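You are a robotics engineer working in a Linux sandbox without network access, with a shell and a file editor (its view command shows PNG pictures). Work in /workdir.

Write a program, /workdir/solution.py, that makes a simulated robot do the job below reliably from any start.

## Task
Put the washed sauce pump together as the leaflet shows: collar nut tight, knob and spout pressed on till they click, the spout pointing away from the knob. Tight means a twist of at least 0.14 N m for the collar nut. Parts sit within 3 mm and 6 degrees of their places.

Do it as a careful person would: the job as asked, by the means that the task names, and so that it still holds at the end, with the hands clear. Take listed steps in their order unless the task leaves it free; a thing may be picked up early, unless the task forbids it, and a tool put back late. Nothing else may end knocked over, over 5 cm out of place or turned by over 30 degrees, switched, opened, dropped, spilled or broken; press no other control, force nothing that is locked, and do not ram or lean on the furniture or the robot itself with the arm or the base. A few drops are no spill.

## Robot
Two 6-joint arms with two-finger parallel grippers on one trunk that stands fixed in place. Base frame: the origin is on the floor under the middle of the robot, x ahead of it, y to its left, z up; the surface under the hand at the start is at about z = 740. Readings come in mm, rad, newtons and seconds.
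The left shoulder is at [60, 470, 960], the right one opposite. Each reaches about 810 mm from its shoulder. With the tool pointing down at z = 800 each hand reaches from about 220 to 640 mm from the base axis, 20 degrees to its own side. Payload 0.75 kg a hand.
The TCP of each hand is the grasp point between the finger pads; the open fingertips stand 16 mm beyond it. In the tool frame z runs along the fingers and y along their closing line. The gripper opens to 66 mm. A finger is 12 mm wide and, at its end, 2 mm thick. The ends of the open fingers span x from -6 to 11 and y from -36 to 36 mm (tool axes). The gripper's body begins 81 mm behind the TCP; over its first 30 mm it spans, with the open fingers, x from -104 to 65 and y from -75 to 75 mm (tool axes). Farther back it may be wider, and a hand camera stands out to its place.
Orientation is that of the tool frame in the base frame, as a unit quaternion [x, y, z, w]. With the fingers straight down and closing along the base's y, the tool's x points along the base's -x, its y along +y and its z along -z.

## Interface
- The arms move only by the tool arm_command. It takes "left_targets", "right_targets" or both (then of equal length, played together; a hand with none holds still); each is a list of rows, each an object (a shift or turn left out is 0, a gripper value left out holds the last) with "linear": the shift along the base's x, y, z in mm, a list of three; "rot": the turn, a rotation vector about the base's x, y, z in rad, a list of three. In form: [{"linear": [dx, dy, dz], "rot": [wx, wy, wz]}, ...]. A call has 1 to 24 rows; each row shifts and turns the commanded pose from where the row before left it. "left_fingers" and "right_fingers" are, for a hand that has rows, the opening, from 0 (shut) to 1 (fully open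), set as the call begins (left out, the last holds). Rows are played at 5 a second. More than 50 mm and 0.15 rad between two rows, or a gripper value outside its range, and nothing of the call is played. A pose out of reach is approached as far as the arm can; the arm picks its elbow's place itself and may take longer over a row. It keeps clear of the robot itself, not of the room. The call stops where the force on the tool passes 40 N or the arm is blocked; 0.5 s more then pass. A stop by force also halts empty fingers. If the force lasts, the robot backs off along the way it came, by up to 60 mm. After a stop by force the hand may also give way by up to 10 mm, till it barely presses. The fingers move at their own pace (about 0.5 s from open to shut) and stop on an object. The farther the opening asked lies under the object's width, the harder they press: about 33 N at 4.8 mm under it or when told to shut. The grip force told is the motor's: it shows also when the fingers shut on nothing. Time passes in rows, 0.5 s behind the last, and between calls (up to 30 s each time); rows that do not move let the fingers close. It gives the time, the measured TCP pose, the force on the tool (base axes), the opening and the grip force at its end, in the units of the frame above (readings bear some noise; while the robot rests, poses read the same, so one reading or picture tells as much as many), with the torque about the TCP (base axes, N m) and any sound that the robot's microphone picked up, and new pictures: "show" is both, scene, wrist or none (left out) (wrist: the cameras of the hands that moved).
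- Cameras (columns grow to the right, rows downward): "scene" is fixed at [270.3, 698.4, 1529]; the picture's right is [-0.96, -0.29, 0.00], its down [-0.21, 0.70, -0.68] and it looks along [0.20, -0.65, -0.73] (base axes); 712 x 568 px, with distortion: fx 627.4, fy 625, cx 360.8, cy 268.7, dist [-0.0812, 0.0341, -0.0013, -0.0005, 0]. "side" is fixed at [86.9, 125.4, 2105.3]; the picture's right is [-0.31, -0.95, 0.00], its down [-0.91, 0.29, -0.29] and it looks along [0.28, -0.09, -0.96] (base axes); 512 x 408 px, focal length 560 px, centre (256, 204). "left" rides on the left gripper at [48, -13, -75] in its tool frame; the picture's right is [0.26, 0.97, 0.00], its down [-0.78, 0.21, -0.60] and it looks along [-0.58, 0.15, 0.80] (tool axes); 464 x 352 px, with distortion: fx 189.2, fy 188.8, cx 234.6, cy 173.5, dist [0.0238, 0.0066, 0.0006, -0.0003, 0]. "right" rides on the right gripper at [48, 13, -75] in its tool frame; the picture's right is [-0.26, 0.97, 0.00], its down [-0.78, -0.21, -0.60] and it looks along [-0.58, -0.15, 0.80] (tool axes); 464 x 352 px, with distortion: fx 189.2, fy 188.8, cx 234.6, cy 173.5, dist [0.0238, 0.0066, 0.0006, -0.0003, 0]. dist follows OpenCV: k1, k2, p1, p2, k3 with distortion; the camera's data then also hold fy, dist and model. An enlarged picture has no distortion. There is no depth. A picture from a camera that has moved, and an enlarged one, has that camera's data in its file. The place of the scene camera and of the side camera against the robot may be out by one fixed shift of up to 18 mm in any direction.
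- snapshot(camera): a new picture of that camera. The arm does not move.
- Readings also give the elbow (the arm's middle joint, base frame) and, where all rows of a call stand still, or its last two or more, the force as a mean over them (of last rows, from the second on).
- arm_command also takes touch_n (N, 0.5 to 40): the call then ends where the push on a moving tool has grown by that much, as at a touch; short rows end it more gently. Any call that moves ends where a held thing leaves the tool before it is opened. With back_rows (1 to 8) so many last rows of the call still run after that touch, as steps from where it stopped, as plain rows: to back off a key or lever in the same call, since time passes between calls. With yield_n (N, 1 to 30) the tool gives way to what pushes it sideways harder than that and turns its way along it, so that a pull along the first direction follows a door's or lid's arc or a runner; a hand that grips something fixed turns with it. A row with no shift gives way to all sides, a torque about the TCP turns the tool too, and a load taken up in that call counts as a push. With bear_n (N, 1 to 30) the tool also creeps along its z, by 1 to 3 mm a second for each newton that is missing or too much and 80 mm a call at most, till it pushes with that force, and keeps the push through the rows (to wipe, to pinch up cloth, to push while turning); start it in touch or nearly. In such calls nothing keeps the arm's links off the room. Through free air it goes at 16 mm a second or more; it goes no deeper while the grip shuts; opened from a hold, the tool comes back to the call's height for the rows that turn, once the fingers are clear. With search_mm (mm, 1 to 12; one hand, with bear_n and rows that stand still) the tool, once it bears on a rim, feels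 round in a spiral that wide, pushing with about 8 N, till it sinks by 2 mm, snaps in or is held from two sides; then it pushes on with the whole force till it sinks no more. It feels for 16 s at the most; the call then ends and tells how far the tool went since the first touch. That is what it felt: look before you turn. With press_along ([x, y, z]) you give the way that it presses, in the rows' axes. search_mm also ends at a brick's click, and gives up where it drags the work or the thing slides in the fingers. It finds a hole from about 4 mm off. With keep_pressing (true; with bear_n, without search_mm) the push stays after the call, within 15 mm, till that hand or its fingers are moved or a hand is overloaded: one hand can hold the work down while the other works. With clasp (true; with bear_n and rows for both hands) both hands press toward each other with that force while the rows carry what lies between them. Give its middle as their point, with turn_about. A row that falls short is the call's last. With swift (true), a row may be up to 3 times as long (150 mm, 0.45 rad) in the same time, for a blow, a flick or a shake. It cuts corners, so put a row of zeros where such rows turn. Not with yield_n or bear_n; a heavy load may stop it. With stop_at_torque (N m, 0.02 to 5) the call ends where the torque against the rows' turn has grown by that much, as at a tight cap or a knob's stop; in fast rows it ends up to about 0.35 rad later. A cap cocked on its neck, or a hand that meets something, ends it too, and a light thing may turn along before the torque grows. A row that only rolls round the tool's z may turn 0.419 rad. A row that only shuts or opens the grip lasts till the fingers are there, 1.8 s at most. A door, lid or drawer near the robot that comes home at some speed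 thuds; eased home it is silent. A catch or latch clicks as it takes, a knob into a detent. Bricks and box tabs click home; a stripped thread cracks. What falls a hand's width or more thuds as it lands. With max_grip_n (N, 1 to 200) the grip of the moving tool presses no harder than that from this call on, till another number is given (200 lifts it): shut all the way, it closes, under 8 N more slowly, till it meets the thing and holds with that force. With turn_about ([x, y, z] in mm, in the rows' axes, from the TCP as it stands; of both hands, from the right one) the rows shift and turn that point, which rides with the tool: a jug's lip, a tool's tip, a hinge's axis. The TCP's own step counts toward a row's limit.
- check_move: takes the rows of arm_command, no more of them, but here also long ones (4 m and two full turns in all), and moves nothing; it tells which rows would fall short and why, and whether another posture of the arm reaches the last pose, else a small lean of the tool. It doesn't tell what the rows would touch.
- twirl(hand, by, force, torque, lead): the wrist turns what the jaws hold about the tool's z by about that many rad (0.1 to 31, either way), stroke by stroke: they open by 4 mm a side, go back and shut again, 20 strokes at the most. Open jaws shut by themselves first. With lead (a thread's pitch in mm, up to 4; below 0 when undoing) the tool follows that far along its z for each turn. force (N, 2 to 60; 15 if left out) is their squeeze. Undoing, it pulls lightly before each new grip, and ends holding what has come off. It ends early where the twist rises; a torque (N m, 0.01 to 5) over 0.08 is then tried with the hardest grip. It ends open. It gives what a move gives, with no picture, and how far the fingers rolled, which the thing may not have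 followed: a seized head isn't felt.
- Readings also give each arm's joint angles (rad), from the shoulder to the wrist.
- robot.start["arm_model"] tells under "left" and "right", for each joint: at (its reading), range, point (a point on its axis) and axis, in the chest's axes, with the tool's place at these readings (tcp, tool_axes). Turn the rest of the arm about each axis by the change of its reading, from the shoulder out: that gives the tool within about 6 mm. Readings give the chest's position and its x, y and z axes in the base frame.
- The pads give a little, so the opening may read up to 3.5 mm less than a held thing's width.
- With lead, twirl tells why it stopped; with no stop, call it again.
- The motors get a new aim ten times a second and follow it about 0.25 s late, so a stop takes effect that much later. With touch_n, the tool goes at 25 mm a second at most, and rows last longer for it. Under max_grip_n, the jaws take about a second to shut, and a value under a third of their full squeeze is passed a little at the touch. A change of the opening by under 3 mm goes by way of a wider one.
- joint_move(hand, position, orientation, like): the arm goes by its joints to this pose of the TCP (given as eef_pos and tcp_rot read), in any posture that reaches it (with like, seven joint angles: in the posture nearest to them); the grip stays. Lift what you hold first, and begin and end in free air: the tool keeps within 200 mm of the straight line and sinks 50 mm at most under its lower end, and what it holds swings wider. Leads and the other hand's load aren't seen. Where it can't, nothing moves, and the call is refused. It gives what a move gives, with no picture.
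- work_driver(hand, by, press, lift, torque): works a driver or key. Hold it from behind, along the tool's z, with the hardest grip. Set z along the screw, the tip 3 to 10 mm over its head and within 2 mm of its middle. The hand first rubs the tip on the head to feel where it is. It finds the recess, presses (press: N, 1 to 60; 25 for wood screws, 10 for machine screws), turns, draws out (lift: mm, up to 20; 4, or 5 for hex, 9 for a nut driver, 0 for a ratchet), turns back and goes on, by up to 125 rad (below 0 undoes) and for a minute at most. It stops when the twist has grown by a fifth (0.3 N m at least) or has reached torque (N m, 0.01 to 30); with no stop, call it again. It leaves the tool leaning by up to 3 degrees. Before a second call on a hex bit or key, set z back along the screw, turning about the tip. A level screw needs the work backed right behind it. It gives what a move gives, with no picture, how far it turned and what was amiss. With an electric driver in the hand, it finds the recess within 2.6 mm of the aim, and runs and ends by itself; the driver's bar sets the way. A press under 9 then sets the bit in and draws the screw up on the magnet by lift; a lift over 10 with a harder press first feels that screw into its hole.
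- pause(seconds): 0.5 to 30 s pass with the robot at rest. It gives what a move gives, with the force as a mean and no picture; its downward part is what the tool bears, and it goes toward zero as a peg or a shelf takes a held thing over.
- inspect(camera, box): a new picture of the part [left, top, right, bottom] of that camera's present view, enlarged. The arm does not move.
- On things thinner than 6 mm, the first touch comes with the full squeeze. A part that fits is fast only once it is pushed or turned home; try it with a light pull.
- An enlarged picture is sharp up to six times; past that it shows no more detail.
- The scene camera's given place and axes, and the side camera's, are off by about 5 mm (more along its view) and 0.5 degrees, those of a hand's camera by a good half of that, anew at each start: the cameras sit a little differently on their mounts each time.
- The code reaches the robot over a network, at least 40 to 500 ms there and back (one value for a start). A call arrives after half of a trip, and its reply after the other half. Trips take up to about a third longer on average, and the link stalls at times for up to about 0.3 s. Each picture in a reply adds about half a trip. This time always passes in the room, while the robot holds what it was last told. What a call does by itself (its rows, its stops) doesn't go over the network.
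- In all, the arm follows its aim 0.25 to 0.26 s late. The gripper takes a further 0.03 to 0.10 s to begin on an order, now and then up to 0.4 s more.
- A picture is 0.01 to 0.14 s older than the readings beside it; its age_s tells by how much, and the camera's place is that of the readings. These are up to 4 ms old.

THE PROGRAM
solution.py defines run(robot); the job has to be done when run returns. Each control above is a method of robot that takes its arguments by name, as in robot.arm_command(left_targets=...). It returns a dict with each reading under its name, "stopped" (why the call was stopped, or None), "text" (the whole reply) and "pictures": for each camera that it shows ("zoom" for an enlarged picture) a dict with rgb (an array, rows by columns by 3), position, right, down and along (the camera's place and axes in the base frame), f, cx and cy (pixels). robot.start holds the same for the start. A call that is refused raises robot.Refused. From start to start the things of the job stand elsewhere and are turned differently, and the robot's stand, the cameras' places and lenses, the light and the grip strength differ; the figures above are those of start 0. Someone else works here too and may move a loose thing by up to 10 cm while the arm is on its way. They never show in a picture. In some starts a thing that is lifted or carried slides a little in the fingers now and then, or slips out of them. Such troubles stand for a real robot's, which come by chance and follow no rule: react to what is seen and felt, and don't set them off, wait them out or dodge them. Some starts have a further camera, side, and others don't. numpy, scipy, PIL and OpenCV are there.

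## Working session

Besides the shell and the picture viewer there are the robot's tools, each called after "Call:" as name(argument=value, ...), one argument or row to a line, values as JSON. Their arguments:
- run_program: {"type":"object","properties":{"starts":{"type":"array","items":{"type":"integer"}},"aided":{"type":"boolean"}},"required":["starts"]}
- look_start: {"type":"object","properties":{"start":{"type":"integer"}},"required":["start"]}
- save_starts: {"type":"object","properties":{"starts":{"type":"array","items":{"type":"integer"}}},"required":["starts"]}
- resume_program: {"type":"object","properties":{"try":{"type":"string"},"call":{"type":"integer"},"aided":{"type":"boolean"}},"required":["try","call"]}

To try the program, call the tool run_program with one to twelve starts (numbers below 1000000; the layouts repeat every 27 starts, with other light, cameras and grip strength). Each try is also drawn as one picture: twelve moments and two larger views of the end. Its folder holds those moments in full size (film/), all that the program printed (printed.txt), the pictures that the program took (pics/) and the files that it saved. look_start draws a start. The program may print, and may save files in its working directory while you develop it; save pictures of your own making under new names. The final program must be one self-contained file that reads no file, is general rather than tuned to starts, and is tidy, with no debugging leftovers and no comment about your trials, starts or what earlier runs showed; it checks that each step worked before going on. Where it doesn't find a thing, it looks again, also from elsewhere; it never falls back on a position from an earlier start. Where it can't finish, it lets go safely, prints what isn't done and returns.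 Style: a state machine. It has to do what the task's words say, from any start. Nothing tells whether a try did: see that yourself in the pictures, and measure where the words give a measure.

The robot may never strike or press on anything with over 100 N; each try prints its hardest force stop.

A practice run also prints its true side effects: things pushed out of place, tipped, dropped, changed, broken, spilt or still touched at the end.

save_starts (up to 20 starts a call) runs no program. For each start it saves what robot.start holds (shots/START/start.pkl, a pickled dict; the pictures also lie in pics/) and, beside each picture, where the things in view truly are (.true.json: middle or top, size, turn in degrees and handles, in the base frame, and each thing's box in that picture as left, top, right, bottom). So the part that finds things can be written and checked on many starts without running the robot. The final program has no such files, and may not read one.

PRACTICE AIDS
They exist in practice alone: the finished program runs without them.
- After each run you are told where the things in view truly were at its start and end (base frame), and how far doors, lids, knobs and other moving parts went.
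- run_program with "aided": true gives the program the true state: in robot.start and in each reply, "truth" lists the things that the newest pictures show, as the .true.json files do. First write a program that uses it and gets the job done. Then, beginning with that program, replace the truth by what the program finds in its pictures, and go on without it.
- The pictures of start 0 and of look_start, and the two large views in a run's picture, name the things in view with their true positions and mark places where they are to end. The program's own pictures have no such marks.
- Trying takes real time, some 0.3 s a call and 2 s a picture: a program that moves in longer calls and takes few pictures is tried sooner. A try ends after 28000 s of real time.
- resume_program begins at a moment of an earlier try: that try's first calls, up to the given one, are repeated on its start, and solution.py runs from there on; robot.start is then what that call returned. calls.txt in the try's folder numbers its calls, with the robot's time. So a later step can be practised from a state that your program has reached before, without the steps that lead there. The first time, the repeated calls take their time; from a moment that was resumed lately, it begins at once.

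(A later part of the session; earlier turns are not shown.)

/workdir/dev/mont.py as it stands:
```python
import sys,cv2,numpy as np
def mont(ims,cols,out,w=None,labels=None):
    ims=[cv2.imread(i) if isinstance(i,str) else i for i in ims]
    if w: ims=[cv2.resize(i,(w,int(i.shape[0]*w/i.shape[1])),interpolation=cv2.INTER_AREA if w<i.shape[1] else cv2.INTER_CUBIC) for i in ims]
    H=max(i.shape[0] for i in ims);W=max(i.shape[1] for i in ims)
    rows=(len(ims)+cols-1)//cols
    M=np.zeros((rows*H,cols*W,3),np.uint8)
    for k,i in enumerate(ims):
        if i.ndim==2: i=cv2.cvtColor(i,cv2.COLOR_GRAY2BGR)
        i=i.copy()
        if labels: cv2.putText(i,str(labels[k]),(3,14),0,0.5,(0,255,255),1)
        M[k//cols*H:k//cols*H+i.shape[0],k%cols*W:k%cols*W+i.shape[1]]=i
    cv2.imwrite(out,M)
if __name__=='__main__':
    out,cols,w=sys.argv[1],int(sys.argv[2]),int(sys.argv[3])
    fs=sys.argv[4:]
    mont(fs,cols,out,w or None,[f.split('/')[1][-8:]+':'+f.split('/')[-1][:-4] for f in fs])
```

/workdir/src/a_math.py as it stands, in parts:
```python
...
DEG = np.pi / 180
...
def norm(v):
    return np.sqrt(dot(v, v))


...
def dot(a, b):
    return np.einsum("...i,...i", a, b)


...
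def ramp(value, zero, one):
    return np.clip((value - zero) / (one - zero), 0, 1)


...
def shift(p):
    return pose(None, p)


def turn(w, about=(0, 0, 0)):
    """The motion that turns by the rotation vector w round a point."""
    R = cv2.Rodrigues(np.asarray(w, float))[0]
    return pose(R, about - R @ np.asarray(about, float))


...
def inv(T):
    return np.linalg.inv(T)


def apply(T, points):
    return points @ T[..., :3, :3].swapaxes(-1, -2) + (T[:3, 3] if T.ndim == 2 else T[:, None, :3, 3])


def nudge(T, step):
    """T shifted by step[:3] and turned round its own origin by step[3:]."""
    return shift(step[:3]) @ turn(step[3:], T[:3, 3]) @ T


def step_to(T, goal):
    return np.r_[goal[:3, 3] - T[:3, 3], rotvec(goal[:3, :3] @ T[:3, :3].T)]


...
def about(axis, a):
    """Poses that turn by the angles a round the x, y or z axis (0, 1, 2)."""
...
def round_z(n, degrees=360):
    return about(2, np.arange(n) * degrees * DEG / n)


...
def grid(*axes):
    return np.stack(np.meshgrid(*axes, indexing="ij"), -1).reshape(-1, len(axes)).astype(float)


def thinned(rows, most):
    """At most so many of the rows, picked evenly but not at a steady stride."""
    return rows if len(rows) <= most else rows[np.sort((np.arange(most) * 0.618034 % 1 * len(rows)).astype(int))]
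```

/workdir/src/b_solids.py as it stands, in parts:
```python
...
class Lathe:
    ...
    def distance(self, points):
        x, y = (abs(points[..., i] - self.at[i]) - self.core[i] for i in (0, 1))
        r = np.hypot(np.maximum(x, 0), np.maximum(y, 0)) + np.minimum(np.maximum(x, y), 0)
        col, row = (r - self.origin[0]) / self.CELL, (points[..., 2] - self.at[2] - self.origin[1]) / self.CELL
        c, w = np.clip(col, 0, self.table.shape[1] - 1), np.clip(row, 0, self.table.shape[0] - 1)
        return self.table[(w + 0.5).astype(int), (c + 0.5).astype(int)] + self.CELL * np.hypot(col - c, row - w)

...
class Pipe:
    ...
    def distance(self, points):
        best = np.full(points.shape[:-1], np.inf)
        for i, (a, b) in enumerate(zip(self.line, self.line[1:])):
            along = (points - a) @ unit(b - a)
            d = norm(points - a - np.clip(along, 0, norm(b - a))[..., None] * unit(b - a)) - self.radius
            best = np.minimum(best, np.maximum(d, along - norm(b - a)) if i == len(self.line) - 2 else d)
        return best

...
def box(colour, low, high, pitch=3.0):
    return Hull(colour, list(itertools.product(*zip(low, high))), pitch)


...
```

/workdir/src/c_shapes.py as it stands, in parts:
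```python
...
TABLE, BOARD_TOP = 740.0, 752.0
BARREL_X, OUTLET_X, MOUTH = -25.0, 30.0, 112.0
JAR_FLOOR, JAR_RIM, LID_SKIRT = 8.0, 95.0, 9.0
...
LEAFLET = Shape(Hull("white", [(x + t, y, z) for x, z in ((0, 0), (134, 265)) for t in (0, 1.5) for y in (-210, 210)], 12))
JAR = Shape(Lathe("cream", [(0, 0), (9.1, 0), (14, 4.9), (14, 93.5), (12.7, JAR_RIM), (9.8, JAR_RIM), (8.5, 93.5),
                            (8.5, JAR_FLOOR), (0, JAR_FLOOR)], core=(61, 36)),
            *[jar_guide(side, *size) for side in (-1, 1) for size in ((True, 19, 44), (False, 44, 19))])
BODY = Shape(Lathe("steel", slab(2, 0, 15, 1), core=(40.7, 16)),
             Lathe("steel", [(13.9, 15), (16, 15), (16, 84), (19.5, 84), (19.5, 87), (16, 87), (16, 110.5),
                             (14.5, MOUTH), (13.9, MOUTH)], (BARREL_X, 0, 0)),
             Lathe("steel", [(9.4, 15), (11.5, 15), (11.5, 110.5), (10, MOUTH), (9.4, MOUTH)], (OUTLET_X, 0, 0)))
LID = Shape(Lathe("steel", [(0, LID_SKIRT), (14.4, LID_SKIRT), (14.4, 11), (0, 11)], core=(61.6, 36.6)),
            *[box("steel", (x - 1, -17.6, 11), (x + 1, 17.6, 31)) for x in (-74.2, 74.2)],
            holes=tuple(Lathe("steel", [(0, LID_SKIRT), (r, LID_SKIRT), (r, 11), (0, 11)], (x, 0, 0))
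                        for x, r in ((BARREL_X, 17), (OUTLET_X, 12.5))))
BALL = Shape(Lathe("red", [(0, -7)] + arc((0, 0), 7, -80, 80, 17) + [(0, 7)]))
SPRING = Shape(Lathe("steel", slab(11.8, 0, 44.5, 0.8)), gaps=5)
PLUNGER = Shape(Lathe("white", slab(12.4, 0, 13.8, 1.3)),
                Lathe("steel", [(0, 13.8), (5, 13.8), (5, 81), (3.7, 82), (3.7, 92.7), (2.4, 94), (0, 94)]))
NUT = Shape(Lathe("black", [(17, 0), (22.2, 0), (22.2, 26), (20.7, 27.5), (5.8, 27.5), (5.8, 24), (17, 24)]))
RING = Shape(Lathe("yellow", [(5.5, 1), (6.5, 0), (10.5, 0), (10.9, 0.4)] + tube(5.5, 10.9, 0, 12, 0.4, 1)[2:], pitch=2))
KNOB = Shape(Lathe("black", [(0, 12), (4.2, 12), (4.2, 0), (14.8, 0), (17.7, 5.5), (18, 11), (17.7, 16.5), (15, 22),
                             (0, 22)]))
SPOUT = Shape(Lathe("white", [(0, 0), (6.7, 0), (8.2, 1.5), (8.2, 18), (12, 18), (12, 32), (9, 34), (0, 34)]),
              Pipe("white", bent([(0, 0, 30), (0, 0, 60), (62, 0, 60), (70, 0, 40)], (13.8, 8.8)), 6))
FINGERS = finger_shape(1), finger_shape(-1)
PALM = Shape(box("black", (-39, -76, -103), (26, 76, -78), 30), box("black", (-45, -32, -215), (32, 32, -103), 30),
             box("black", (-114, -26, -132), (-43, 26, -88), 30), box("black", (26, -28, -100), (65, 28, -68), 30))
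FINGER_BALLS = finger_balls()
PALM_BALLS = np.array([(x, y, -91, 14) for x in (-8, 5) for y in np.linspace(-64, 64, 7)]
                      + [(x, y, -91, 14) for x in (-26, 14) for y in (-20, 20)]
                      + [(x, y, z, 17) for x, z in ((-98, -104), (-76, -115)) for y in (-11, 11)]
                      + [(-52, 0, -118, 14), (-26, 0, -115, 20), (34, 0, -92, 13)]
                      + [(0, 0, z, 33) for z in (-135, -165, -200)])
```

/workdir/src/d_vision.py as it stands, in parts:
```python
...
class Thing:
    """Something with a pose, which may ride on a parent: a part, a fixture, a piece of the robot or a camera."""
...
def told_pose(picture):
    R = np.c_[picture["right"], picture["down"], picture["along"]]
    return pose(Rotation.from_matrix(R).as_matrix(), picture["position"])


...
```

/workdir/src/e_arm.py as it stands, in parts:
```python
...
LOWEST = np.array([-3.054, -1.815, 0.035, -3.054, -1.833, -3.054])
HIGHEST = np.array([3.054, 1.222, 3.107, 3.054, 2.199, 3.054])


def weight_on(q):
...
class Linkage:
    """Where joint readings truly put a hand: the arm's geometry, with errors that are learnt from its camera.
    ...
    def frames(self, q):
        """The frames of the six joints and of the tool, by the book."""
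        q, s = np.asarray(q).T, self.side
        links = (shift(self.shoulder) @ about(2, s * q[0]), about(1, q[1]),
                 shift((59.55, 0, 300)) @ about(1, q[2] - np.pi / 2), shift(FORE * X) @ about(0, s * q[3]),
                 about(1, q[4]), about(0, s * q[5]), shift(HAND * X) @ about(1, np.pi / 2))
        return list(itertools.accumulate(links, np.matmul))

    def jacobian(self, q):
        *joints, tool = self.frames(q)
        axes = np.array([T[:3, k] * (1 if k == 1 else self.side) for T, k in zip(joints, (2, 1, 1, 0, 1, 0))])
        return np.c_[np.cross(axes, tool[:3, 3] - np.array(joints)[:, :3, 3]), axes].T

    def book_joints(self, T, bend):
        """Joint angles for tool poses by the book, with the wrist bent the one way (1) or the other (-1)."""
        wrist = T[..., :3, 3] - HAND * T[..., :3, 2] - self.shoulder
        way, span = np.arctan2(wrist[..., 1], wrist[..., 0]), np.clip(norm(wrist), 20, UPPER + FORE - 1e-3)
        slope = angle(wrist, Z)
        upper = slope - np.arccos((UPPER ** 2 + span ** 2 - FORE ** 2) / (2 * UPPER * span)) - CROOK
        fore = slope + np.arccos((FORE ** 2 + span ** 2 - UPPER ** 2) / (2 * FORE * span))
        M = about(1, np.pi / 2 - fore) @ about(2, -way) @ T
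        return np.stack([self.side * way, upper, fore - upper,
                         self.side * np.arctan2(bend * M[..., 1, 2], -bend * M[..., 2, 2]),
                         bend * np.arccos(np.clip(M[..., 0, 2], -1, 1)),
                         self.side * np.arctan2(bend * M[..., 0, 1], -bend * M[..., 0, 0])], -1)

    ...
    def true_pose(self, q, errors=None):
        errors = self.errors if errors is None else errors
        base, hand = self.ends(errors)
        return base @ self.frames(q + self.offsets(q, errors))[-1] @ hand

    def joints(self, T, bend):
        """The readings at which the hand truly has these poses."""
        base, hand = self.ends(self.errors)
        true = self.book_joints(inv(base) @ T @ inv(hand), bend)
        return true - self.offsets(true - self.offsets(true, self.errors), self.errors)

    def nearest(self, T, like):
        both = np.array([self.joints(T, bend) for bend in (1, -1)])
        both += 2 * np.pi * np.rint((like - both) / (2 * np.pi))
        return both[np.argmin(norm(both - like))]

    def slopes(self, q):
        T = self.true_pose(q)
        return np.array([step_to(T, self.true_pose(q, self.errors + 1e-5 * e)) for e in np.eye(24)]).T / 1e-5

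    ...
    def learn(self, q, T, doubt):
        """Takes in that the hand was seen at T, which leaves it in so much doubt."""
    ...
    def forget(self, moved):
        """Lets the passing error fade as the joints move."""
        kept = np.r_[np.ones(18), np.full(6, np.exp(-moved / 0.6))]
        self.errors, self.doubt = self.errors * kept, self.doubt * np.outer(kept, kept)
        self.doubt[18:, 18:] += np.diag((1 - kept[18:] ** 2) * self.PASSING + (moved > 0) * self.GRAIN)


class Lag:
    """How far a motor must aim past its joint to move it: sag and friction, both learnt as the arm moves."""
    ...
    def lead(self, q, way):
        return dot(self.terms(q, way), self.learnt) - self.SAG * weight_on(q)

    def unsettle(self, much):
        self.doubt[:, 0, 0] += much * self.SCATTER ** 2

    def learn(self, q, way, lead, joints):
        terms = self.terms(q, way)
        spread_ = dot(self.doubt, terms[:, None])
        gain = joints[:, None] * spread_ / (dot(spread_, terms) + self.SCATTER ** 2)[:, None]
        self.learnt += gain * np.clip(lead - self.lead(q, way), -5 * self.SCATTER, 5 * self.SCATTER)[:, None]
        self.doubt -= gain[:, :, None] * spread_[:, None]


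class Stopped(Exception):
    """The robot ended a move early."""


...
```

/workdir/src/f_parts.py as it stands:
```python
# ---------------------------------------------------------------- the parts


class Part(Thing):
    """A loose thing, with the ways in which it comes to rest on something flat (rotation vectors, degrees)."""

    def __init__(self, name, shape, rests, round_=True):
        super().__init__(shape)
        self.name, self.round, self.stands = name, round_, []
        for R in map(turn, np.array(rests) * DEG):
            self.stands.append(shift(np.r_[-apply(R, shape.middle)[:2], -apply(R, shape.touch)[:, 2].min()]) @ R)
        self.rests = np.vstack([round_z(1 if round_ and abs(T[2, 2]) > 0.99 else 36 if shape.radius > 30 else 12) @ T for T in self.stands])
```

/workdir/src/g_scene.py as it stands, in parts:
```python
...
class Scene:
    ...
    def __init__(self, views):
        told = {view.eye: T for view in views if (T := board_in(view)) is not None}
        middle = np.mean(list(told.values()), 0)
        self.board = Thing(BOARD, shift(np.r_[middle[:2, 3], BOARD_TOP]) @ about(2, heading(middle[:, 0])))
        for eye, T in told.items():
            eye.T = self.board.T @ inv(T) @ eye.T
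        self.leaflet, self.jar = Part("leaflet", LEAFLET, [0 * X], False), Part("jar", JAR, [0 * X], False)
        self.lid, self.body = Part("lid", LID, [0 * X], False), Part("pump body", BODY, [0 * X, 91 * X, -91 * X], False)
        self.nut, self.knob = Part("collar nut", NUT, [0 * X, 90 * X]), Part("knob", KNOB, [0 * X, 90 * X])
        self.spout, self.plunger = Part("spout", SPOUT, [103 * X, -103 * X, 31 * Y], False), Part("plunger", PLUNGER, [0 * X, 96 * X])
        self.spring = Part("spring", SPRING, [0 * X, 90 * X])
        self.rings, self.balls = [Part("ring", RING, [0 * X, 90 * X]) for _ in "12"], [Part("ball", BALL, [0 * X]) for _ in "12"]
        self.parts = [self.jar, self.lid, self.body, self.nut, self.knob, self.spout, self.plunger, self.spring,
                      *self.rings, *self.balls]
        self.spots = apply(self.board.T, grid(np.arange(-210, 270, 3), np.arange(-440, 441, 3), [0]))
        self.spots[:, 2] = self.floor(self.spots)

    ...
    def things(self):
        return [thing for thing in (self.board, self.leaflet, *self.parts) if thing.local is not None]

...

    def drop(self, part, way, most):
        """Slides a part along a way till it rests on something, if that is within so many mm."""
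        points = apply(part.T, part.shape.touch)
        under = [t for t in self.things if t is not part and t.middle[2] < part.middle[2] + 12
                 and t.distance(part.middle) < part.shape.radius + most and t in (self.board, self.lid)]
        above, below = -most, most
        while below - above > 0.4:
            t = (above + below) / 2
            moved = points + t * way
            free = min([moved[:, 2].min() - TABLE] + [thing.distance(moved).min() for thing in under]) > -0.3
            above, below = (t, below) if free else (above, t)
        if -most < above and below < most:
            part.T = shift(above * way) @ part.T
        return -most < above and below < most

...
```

View /workdir/v/a.png

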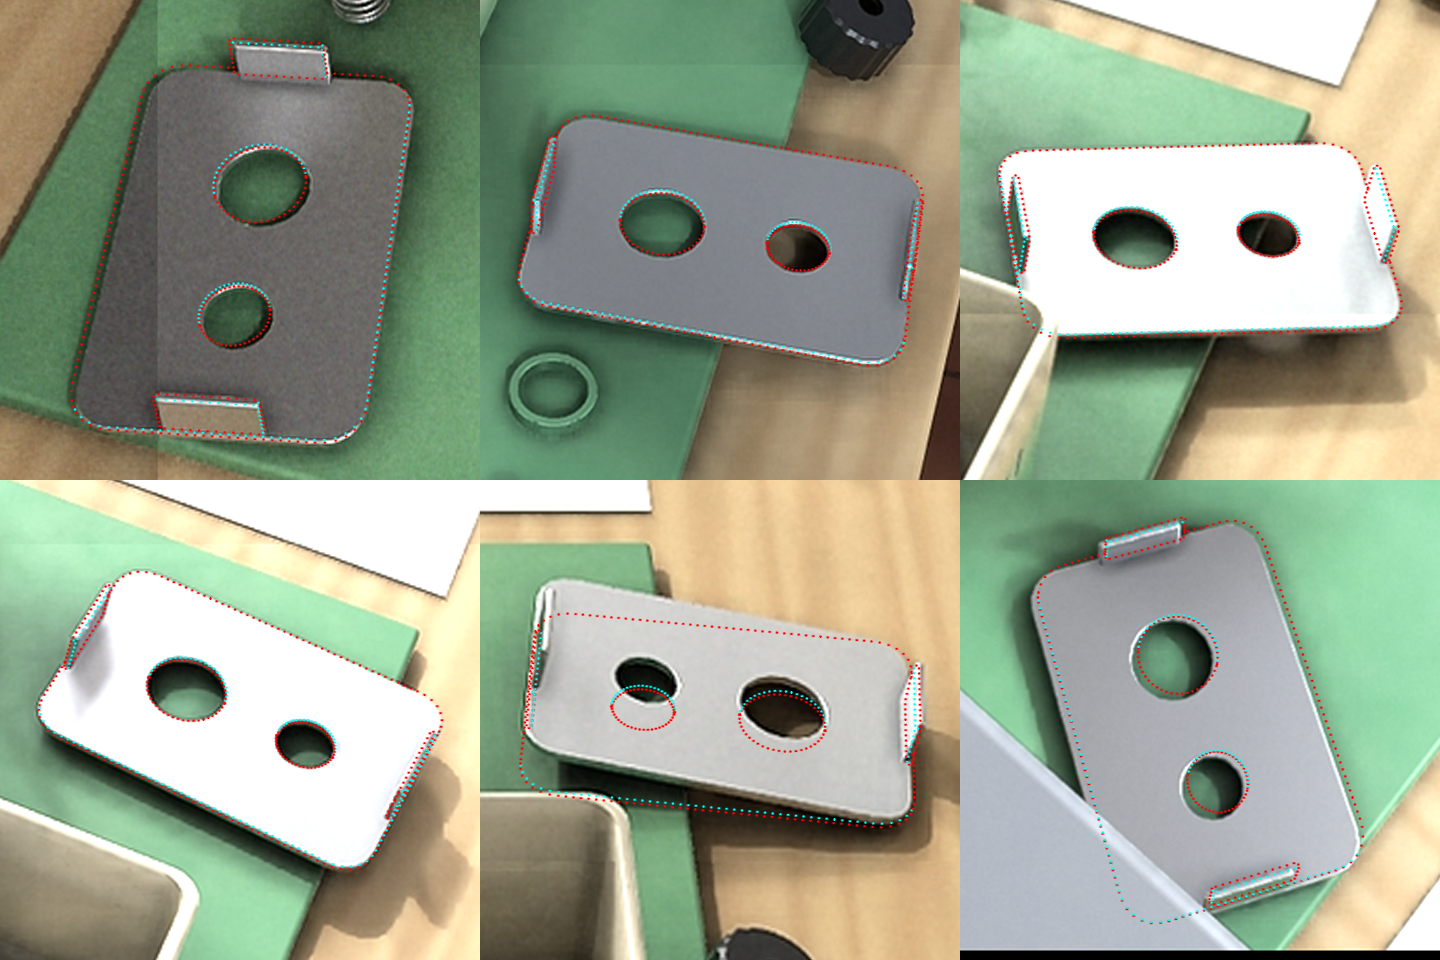

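```bash
cd /workdir && df -h . | tail -1 && du -sh runs shots && head -5 runs/010_start0/calls.txt && cat dev/t_id2.py | head -40; ls runs/002_start0/pics
```

```text
/dev/vda        252G  2.2G   79G   3% /
374M	runs
162M	shots
1 2.1 s joint_move
2 4.3 s joint_move
3 9.7 s arm_command
4 12.5 s arm_command
5 13.3 s joint_move
import pickle,time,os
np.set_printoptions(precision=1,suppress=True,linewidth=250)
def run(robot):
    log=open('log.txt','w')
    def P(*a): print(*a,file=log,flush=True)
    arms=[Arm(robot,h) for h in('left','right')]
    for A in arms: A.jump(np.array([.5,-.9,2.25,0,1.5,0]))
    A=arms[0];az=A.side*.75;r=670;tilt=38
    T=shift(A.links.shoulder+[r*np.cos(az),r*np.sin(az),-10])@about(2,az+.3)@about(1,np.pi-tilt*DEG)
    q=A.links.nearest(T,A.q);A.follow(np.linspace(A.q,q,int(abs(q-A.q).sum()/.14)+2)[1:])
    a0=A.aim.copy();D=[]
    for j,n,st in((0,8,2),(1,13,3),(2,11,3),(4,7,2)):
        for sg in(1,-1):
            o=[];q0=A.q.copy()
            for i in range(n):
                A.jump(A.aim+np.eye(6)[j]*sg*st*1e-3);o.append((A.q-q0)*1e3);D.append((A.aim,A.q,A.force,A.torque))
            o=np.array(o);P(j,sg*st,o[:,j],'others',abs(o).max(0),A.reply['t'])
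    J=inv(A.links.jacobian(q));up=J@np.r_[0,0,25,0,0,0];p0=A.hand.T[:3,3]
    for d in((0,0),(0,0),(0,0),(0,0),(1,0),(2,0),(2,1),(2,2),(-2,-2),(0,0)):
        a=a0+J@np.r_[d,0,0,0,0];u=up+[.012,0,0,.015,0,.015]
        A.jump(a+u);A.jump(a);P('again',d,A.hand.T[:3,3]-p0,(A.aim-A.q)*1e3)
    P(A.reply['t'])
    for i in range(4):
        A.send([A.aim]);P('still',A.hand.T[:3,3]-p0,(A.aim-A.q)*1e3,A.force)
    pickle.dump(D,open('moves.pkl','wb'))
000_left.json
000_left.png
000_right.json
000_right.png
000_scene.json
000_scene.png
000_side.json
000_side.png
001_zoom.json
001_zoom.png
002_zoom.json
002_zoom.png
003_zoom.json
003_zoom.png
004_zoom.json
004_zoom.png
005_zoom.json
005_zoom.png
006_zoom.json
006_zoom.png
007_zoom.json
007_zoom.png
008_zoom.json
008_zoom.png
```

```bash
cd /workdir && python3 dev/mont.py v/a.png 4 400 runs/002_start0/pics/00[1-8]_zoom.png runs/003_start0/pics/0{04,05,06,07,08,09,10,11}_zoom.png
```

```text
(no output)
```

View /workdir/v/a.png

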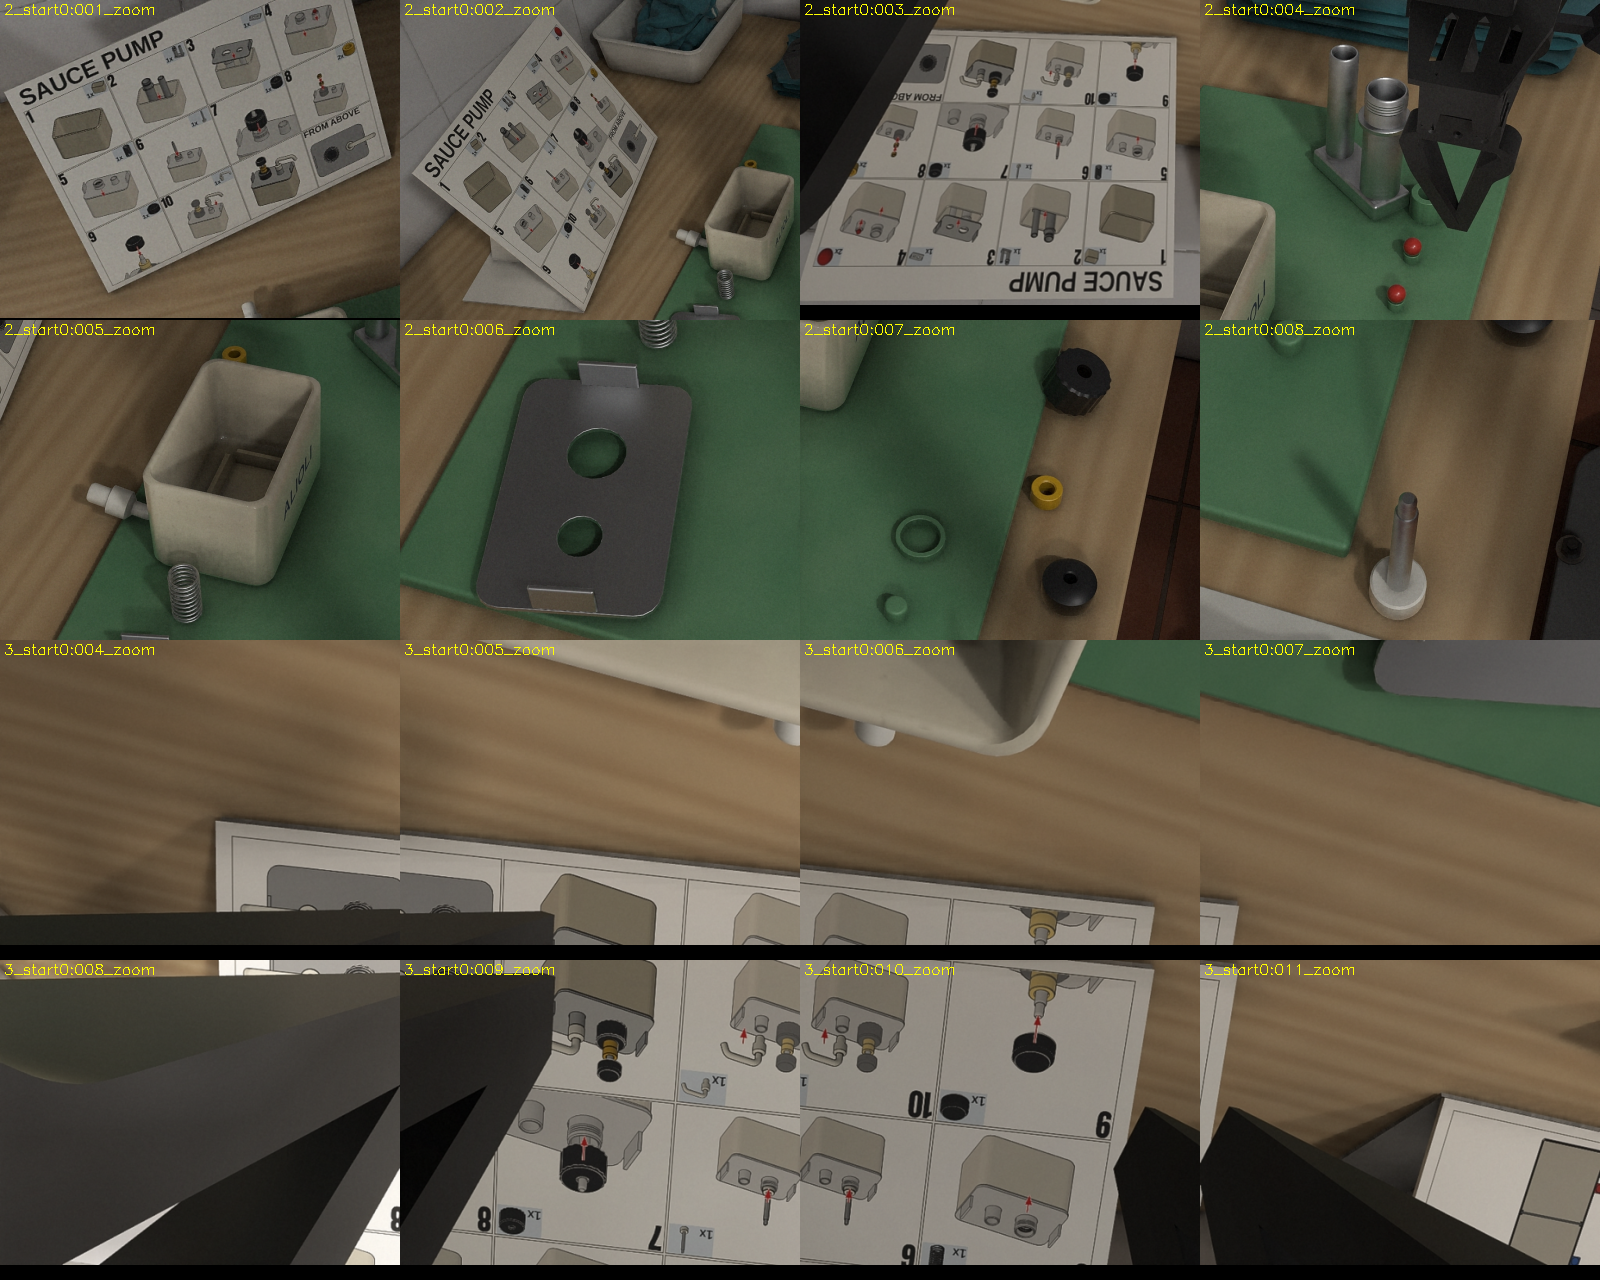

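```bash
cd /workdir && python3 - <<'E'
import re
s=open('src/c_shapes.py').read()
s=s.replace('''            *[box("steel", (x - 1, -17.6, 11), (x + 1, 17.6, 31)) for x in (-74.2, 74.2)],
''','''            *[box("steel", (x - 1, -17.6, 11), (x + 1, 17.6, 31)) for x in (-74.2, 74.2)],
            *[box("steel", (x - 1, -28, 0), (x + 1, 28, LID_SKIRT)) for x in (-66, 66)],
''')
s=s.replace('''(34, 0, -92, 13)]''','''(34, 0, -92, 13), (52, -14, -81, 14), (52, 14, -81, 14)]''')
s=s.replace("FINGER_BALLS = ",'TRUNK = box("black", (-300, -700, 0), (182, 700, 836), 900)\nFINGER_BALLS = ')
open('src/c_shapes.py','w').write(s)

s=open('src/e_arm.py').read()
s=s.replace('''def book_joints(self, T, bend):
        """Joint angles for tool poses by the book, with the wrist bent the one way (1) or the other (-1)."""''','''def book_joints(self, T):
        """Joint angles for tool poses by the book, always with the wrist bent the same way."""''')
s=s.replace('''np.arctan2(bend * M[..., 1, 2], -bend * M[..., 2, 2])''','np.arctan2(M[..., 1, 2], -M[..., 2, 2])').replace('bend * np.arccos','np.arccos').replace('np.arctan2(bend * M[..., 0, 1], -bend * M[..., 0, 0])','np.arctan2(M[..., 0, 1], -M[..., 0, 0])')
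s=s.replace('def joints(self, T, bend)','def joints(self, T)').replace('@ inv(hand), bend)','@ inv(hand))')
s=s[:s.index('    def nearest(')]+s[s.index('    def slopes('):]
s=s.replace('''HIGHEST = np.array([3.054, 1.222, 3.107, 3.054, 2.199, 3.054])
''','''HIGHEST = np.array([3.054, 1.222, 3.107, 3.054, 2.199, 3.054])
STIFFNESS = np.array([43, 120, 120, 25, 30, 7])
''')
s=s[:s.index('class Stopped')]+'''class Trouble(Exception):
    """Something didn't go as planned."""


class Arm:
    """Moves one arm by its joints, making up for their friction, and keeps track of its hand."""

    def __init__(self, robot, name):
        self.robot, self.name, self.side = robot, name, 1 if name == "right" else -1
        self.q = np.delete(robot.start[name + "_joint angles"], 2)
        self.links = Linkage(self.side, self.q)
        self.hand = Thing(PALM, margin=3)
        self.fingers = [Thing(shape, None, self.hand, 1.2) for shape in FINGERS]
        self.read(robot.start)
        self.eye = Thing(None, inv(self.links.frames(self.q)[-1]) @ told_pose(robot.start["pictures"][name]), self.hand)
        self.aim, self.way, self.lag = self.q, np.zeros(6), Lag()
        self.exerts = np.zeros(6)

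    def read(self, reply):
        q = np.delete(reply[self.name + "_joint angles"], 2)
        missing = reply[self.name + "_eef_pos"] - self.links.frames(q)[-1][:3, 3]
        q += np.clip(np.linalg.pinv(self.links.jacobian(q)[:3]) @ missing, -5e-4, 5e-4)
        self.links.forget(norm(q - self.q))
        self.q, self.hand.T = q, self.links.true_pose(q)
        self.force, self.torque = (np.array(reply[self.name + key]) for key in ("_wrist_force", "_ft_torque"))
        self.width, self.reply = reply[self.name + "_gripper_width"], reply
        for finger, side in zip(self.fingers, (1, -1)):
            finger.local = shift(side * self.width / 2 * Y)

    def jump(self, q):
        """Lets the robot find its own way to these joint angles, which also tells where it aims."""
        T = self.links.frames(q)[-1]
        self.read(self.robot.joint_move(hand=self.name, position=T[:3, 3].tolist(), like=np.insert(q, 2, 0).tolist(),
                                        orientation=Rotation.from_matrix(T[:3, :3]).as_quat().tolist()))
        self.aim, self.way = q, np.zeros(6)

    def send(self, aims, opening=None, **options):
        """Has the motors aim at these joint angles in turn."""
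        poses, rows = self.links.frames(np.vstack([self.aim, *aims]))[-1], []
        for step in map(step_to, poses, poses[1:]):
            n = int(max(norm(step[:3]) / 49, norm(step[3:]) / 0.147)) + 1
            rows += [{"linear": (step[:3] / n).tolist(), "rot": (step[3:] / n).tolist()}] * n
        if opening is not None:
            options[self.name + "_fingers"] = float(np.clip(opening / 66, 0, 1))
        for first in range(0, len(rows), 24):
            self.read(self.robot.arm_command(**{self.name + "_targets": rows[first:first + 24]}, **options))
            if self.reply["stopped"]:
                self.aim = self.q
                raise Trouble(f"the {self.name} arm was stopped: {self.reply['stopped']}")
        self.aim = aims[-1]

    def give(self, q):
        """How far the joints give under the force and torque that the hand is to exert."""
        return self.exerts * np.repeat((0.001, 1), 3) @ self.links.jacobian(q) / STIFFNESS

    def follow(self, path, free=True, **options):
        """Takes the joints along a path. In free air, where they come to rest tells how they lag."""
        aims, last, driven, start = [], self.q, np.zeros(6, bool), self.q
        for q in path:
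            moves = abs(q - last) > 0.5 * Lag.SCATTER
            self.way, last = np.where(moves, np.sign(q - last), self.way), np.where(moves, q, last)
            driven |= moves
            aims.append(q + self.lag.lead(q, self.way) + self.give(q))
        self.lag.unsettle(0.05 + min(2 * norm(path[-1] - start), 1))
        self.send(aims, **options)
        if free:
            self.lag.learn(self.q, self.way, self.aim - self.q - self.give(self.q), driven)

    def line(self, goals, pace):
        """The joint path that takes the hand straight to each of these poses, at so many mm a row."""
        poses = [self.hand.T]
        for goal in goals:
            step = step_to(poses[-1], goal)
            n = int(max(norm(step[:3]), 250 * norm(step[3:])) / pace) + 1
            poses += [nudge(poses[-1], share * step) for share in np.arange(1, n + 1) / n]
        return np.unwrap(self.links.joints(np.array(poses)), axis=0)[1:]

    def glide(self, *goals, pace=10, **options):
        self.follow(self.line(goals, pace), **options)

    def settle(self, goal, across, up, pace=10):
        """Goes to a pose in free air, a few times over if the hand comes to rest too far from it."""
        for _ in range(4):
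            self.glide(goal, pace=pace)
            miss = step_to(self.hand.T, goal)
            if norm(miss[:2]) < across and abs(miss[2]) < up:
                break

    def grip(self, opening, force=200):
        self.send([self.aim] * 2, opening, max_grip_n=force)
'''
open('src/e_arm.py','w').write(s)

open('src/f_parts.py','w').write('''# ---------------------------------------------------------------- the parts

ALL_ROUND = round_z(24)
EITHER_END = np.vstack([ALL_ROUND, ALL_ROUND @ about(0, np.pi)])
PITCHES = about(1, np.arange(48) * 7.5 * DEG)
EVERY_WAY = (ALL_ROUND[:, None] @ PITCHES).reshape(-1, 4, 4)


class Part(Thing):
    """A loose thing.

    rests: the ways in which it lies on something flat (rotation vectors, degrees).
    twins: the turns round its middle that leave it as it was.
    holds: where it may be taken: a point, the width there, and how far past the TCP that point comes to lie.
    """

    def __init__(self, name, shape, rests, twins=None, holds=(), squeeze=200, weight=0):
        super().__init__(shape)
        self.name, self.squeeze, self.weight, self.round = name, squeeze, weight, twins is not None
        self.twins = shift(shape.middle) @ twins @ shift(-shape.middle) if self.round else round_z(1)
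        self.stands = [shift(np.r_[-apply(R, shape.middle)[:2], -apply(R, shape.touch)[:, 2].min()]) @ R
                       for R in map(turn, np.array(rests) * DEG)]
        yaws = 36 if shape.radius > 30 else 12
        self.rests = np.vstack([round_z(1 if self.round and abs(T[2, 2]) > 0.99 else yaws) @ T for T in self.stands])
        ways = round_z(1) if twins is EVERY_WAY else PITCHES if self.round else EVERY_WAY
        if shape is LID:
            ways = ways[abs(ways[:, 0, 1]) > 0.99]
        self.grasps = np.reshape([shift(at) @ ways @ shift((-3, 0, -depth)) for at, _, depth in holds], (-1, 4, 4))
        self.widths = np.repeat([width for _, width, _ in holds], len(ways))


def make_parts():
    up, lying = 0 * X, 90 * X
    return [Part("jar", JAR, [up]),
            Part("lid", LID, [up], None, [((x, 0, 23), 3, 8) for x in (-74.2, 74.2)], weight=1.0),
            Part("pump body", BODY, [up, 91 * X, -91 * X], None,
                 [((BARREL_X, 0, 102), 32, 8), ((OUTLET_X, 0, 102), 23, 8), ((BARREL_X, 0, 55), 32, 6)], weight=2.0),
            Part("collar nut", NUT, [up, lying], ALL_ROUND, [(16 * Z, 45, 6)]),
            Part("knob", KNOB, [up, lying], ALL_ROUND, [(11 * Z, 36, 9)]),
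            Part("spout", SPOUT, [103 * X, -103 * X, 31 * Y], None, [(26 * Z, 24, 9)]),
            Part("plunger", PLUNGER, [up, 96 * X], ALL_ROUND, [(55 * Z, 10, 6), (40 * Z, 10, 11)]),
            Part("spring", SPRING, [up, lying], EITHER_END, [(33 * Z, 24, 8)], squeeze=10),
            *[Part("ring", RING, [up, lying], EITHER_END, [(8.5 * Z, 22, 12)], squeeze=10) for _ in range(2)],
            *[Part("ball", BALL, [up], EVERY_WAY, [(0 * Z, 14, 10)], squeeze=10) for _ in range(2)]]
''')
s=open('src/g_scene.py').read()
a=s.index('        self.leaflet, self.jar =');b=s.index('        self.spots = apply(')
s=s[:a]+'''        self.leaflet, self.parts = Part("leaflet", LEAFLET, [0 * X]), make_parts()
        self.jar, self.lid, self.body, self.nut, self.knob, self.spout, self.plunger, self.spring = self.parts[:8]
        self.rings, self.balls = self.parts[8:10], self.parts[10:]
'''+s[b:]
s=s.replace('''    def drop(self''','''    def gaps(self, points, but=None):
        """How far points are from the table, the robot's trunk and the things."""
        gap = np.minimum(points[..., 2] - TABLE, np.maximum(*(points - TRUNK.high).T[::2]).T)
        for thing in self.things:
            if thing is not but:
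                near = norm(points - thing.middle) < thing.shape.radius + 70
                near &= points[..., 2] < apply(thing.T, thing.shape.touch)[:, 2].max() + 70
                gap[near] = np.minimum(gap[near], thing.distance(points[near]))
        return gap

    def unknown(self, points):
        """How deep (0 to 1) points are in the low space beside the board, where other things may lie."""
        return ramp(abs(apply(inv(self.board.T), points)[..., 1]), 340, 420) * ramp(points[..., 2], 880, 800)

    def drop(self''')
open('src/g_scene.py','w').write(s)

open('src/h_plan.py','w').write('''# ---------------------------------------------------------------- choosing hands, grasps and ways

SPARE, HOPELESS, REGRASP = 18, 60, 3.5


def barrier(value, easy, limit):
    """A cost that is nothing while the value is easy, 4 at its limit and steep beyond."""
    x = np.maximum((easy - value) / (easy - limit), 0)
    return x ** 2 + 3 * x ** 8


def strain(q):
    """The cost of a posture: a straight elbow, a straight or folded wrist, a joint near its end."""
    room = np.minimum(q - LOWEST, HIGHEST - q)
    return (barrier(q[..., 2], 1.0, 0.5) + barrier(q[..., 4], 0.5, 0.22) + barrier(q[..., 4], 1.55, 1.9)
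            + barrier(room, np.array([0.4, 0.1, 0.5, 0.4, 0.1, 0.4]), np.array([0.1, 0.03, 0.3, 0.12, 0, 0.12])).sum(-1))


def hand_balls(opening):
    """Middles and radii of balls that fill the hand, the more amply the farther they are from the fingertips."""
    balls = np.vstack([(FINGER_BALLS + (0, opening / 2, 0, 0)) * (1, side, 1, 1) for side in (1, -1)] + [PALM_BALLS])
    return balls[:, :3], balls[:, 3] + 0.05 * (16 - balls[:, 2])


def backed(H, mm):
    """Hand poses drawn back along the fingers, and after a while upward too."""
    return shift(max(mm - 22, 0) * 0.6 * Z) @ H @ shift((0.5 * max(mm - 22, 0) - mm) * Z)


def pitch(H):
    """How far the fingers lean from straight down; above 0, the hand's camera is underneath."""
    return np.arctan2(-H[..., 2, 0], -H[..., 2, 2])


def crowding(scene, part, T, H, width, way=(0, 22, 60)):
    """The cost of what the open hand comes near on its way to these poses at a part that lies at T."""
    middles, radii = hand_balls(min(width + SPARE, 66))
    points = np.concatenate([apply(backed(H, mm), middles) for mm in way], 1)
    gaps = scene.gaps(points, part) - np.tile(radii, len(way))
    own = part.shape.distance(apply(inv(T), points)) - np.tile(radii, len(way))
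    return (barrier(gaps.min(1), 6, 0.5) + barrier(own.min(1), 6, 2)
            + 0.02 * (ramp(gaps, 20, 0) ** 2 + 2 * scene.unknown(points)).sum(1))


class Place:
    """Where a part can be let go, turned so on its base.

    It gets there by stages, each of them a thing, a point on it, and the part's height above that point.
    """

    def __init__(self, base, *stages, turned=pose()):
        self.base, self.stages, self.turned = base, stages, turned

    def pose(self, stage):
        thing, point, height = self.stages[stage]
        return pose(self.base.T[:3, :3], apply(thing.T, np.array(point)) + height * Z) @ self.turned


class Route:
    """The cheapest way for a part to its place: in one go, or set down and taken anew on the way."""

    def __init__(self, scene, arms, part, goal, perches):
        self.scene, self.arms, self.part, self.goal = scene, arms, part, goal
        self.rest = {goal: 0}
        self.onward = self.place_costs(goal, arms, part.grasps, part.widths).min(-1)
        if self.first()[0] > REGRASP + 2:
            self.add_stops(self.free_places() + perches)

    def costs(self, T, rise, arms, grasps, widths):
        """For each arm, grasp and twin, the cost of taking or leaving the part at T."""
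        H = T @ self.part.twins @ grasps[:, None]
        cost = np.full((len(arms), *H.shape[:2]), np.inf)
        fits = H[..., 2, 3] - 100 * H[..., 2, 2] > TABLE + 50
        fits &= H[..., 2, 2] < 0.2
        for arm, own in zip(arms, cost):
            q = np.array([arm.links.joints(P) for P in (H[fits], backed(H[fits], 60), shift(rise * Z) @ H[fits])])
            own[fits] = strain(q).max(0) + barrier(np.ptp(q, axis=0).max(-1), 0.6, 1.3) + 1 + H[fits][:, 2, 2]
        for width in set(widths):
            some = (cost.min(0) < HOPELESS) & (widths == width)[:, None]
            if some.any():
                cost[:, some] += crowding(self.scene, self.part, T, H[some], width)
        lever = dot(np.cross(apply(T, self.part.shape.middle) - H[..., :3, 3], Z), H[..., :3, 1])
        return cost + (lever * self.part.weight / 50) ** 2

    def place_costs(self, place, arms, grasps, widths):
        T = place.pose(-1)
        cost = self.costs(T, (place.pose(0) - T)[2, 3] + 25, arms, grasps, widths)
        blind = np.minimum((pitch(T @ self.part.twins @ grasps[:, None]) / DEG - 35) ** 2 / 1600, 1.5)
        return cost + blind * (place.base is not self.scene.board)

    def free_places(self):
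        """Places on the board with room round them, as near to both arms as may be."""
        scene, part = self.scene, self.part
        spots = grid(np.arange(-105, 106, 15), np.arange(-270, 271, 15), [0])
        points = apply(scene.board.T, spots)
        ring = points[:, None] + np.vstack([r * ALL_ROUND[:, :3, 0] for r in np.linspace(0, part.shape.radius + 45, 9)])
        taken = (scene.gaps(ring + 7 * Z, part) < 6) @ np.repeat(np.linspace(1, 0.1, 9), 24)
        far = np.max([norm(points - arm.links.shoulder) for arm in self.arms], 0)
        chosen = []
        for spot in spots[np.argsort(taken + far / 40)]:
            if len(chosen) < 5 and all(norm(spot - other) > 55 for other in chosen):
                chosen.append(spot)
        stands = part.stands[:2 if part is scene.spout else 1]
        return [Place(scene.board, (scene.board, spot, 12), (scene.board, spot, 0), turned=yaw @ stand)
                for spot in chosen for stand in stands for yaw in round_z(1 if part.round else 8)]

    def add_stops(self, places):
        part = self.part
        places = [p for p in places if self.scene.gaps(apply(p.pose(-1), part.shape.touch) + 9 * Z, part).min()
                  > (6 if p.base is self.scene.board else 0)]
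        costs = {p: self.place_costs(p, self.arms, part.grasps, part.widths).min(-1) for p in places}
        for _ in range(2):
            self.rest.update({p: REGRASP + (cost + self.onward).min() for p, cost in costs.items()})
            self.onward = np.min([self.onward] + [cost + self.rest[p] for p, cost in costs.items()], 0)

    def first(self, near=None):
        """The cost, the arm, the hand's pose and the part's width for the next pick; an arm that is near goes first."""
        part = self.part
        H = part.T @ part.twins @ part.grasps[:, None]
        cost = self.costs(part.T, 45, self.arms, part.grasps, part.widths) + self.onward[..., None]
        if near:
            turned = np.arccos(np.clip(((H * near.hand.T)[..., :3, :3].sum((-1, -2)) - 1) / 2, -1, 1))
            cost += [np.minimum(4 * turned, 2.5) if arm is near else 2.5 + 0 * turned for arm in self.arms]
        a, k, j = np.unravel_index(cost.argmin(), cost.shape)
        return cost.min(), self.arms[a], H[k, j], part.widths[k]

    def next_place(self, arm):
        """The cost, the place and the twin for the part as this arm now holds it."""
        held, width = self.part.local[None], np.array([arm.width - 8])
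        costs = {p: rest + self.place_costs(p, [arm], inv(held), width)[0, 0] for p, rest in self.rest.items()}
        place = min(costs, key=lambda p: costs[p].min())
        return costs[place].min(), place, self.part.twins[costs[place].argmin()]


def way_between(scene, arm, goal):
    """A joint path to a posture that keeps the hand, and what it holds, well above everything."""
    middles, radii = hand_balls(arm.width)
    if arm.held:
        middles = np.vstack([middles, apply(arm.held.local, thinned(arm.held.shape.touch, 60))])
        radii = np.r_[radii, np.full(len(middles) - len(radii), 5)]
    up, ways = np.array([0, -1, 0.15, 0, 0, 0]), []
    for first, last in itertools.product((0, 0.12, 0.28, 0.5), repeat=2):
        corners = [arm.q, arm.q + first * up, goal + last * up, goal]
        path = [np.linspace(a, b, int(norm((b - a) * (14, 14, 10, 7, 7, 7)) + 0.99) + 1)[1:]
                for a, b in zip(corners, corners[1:])]
        path = np.clip(np.vstack([*path, goal]), LOWEST, HIGHEST)
        points = apply(arm.links.true_pose(np.vstack([path, (path[1:] + path[:-1]) / 2])), middles)
        risk = barrier((scene.gaps(points, arm.held) - radii).min(1), 40, 8) + scene.unknown(points).max(1)
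        ways.append((first + last + risk.sum(), path))
    return min(ways, key=lambda way: way[0])[1]
''')
E
```

```text
(no output)
```

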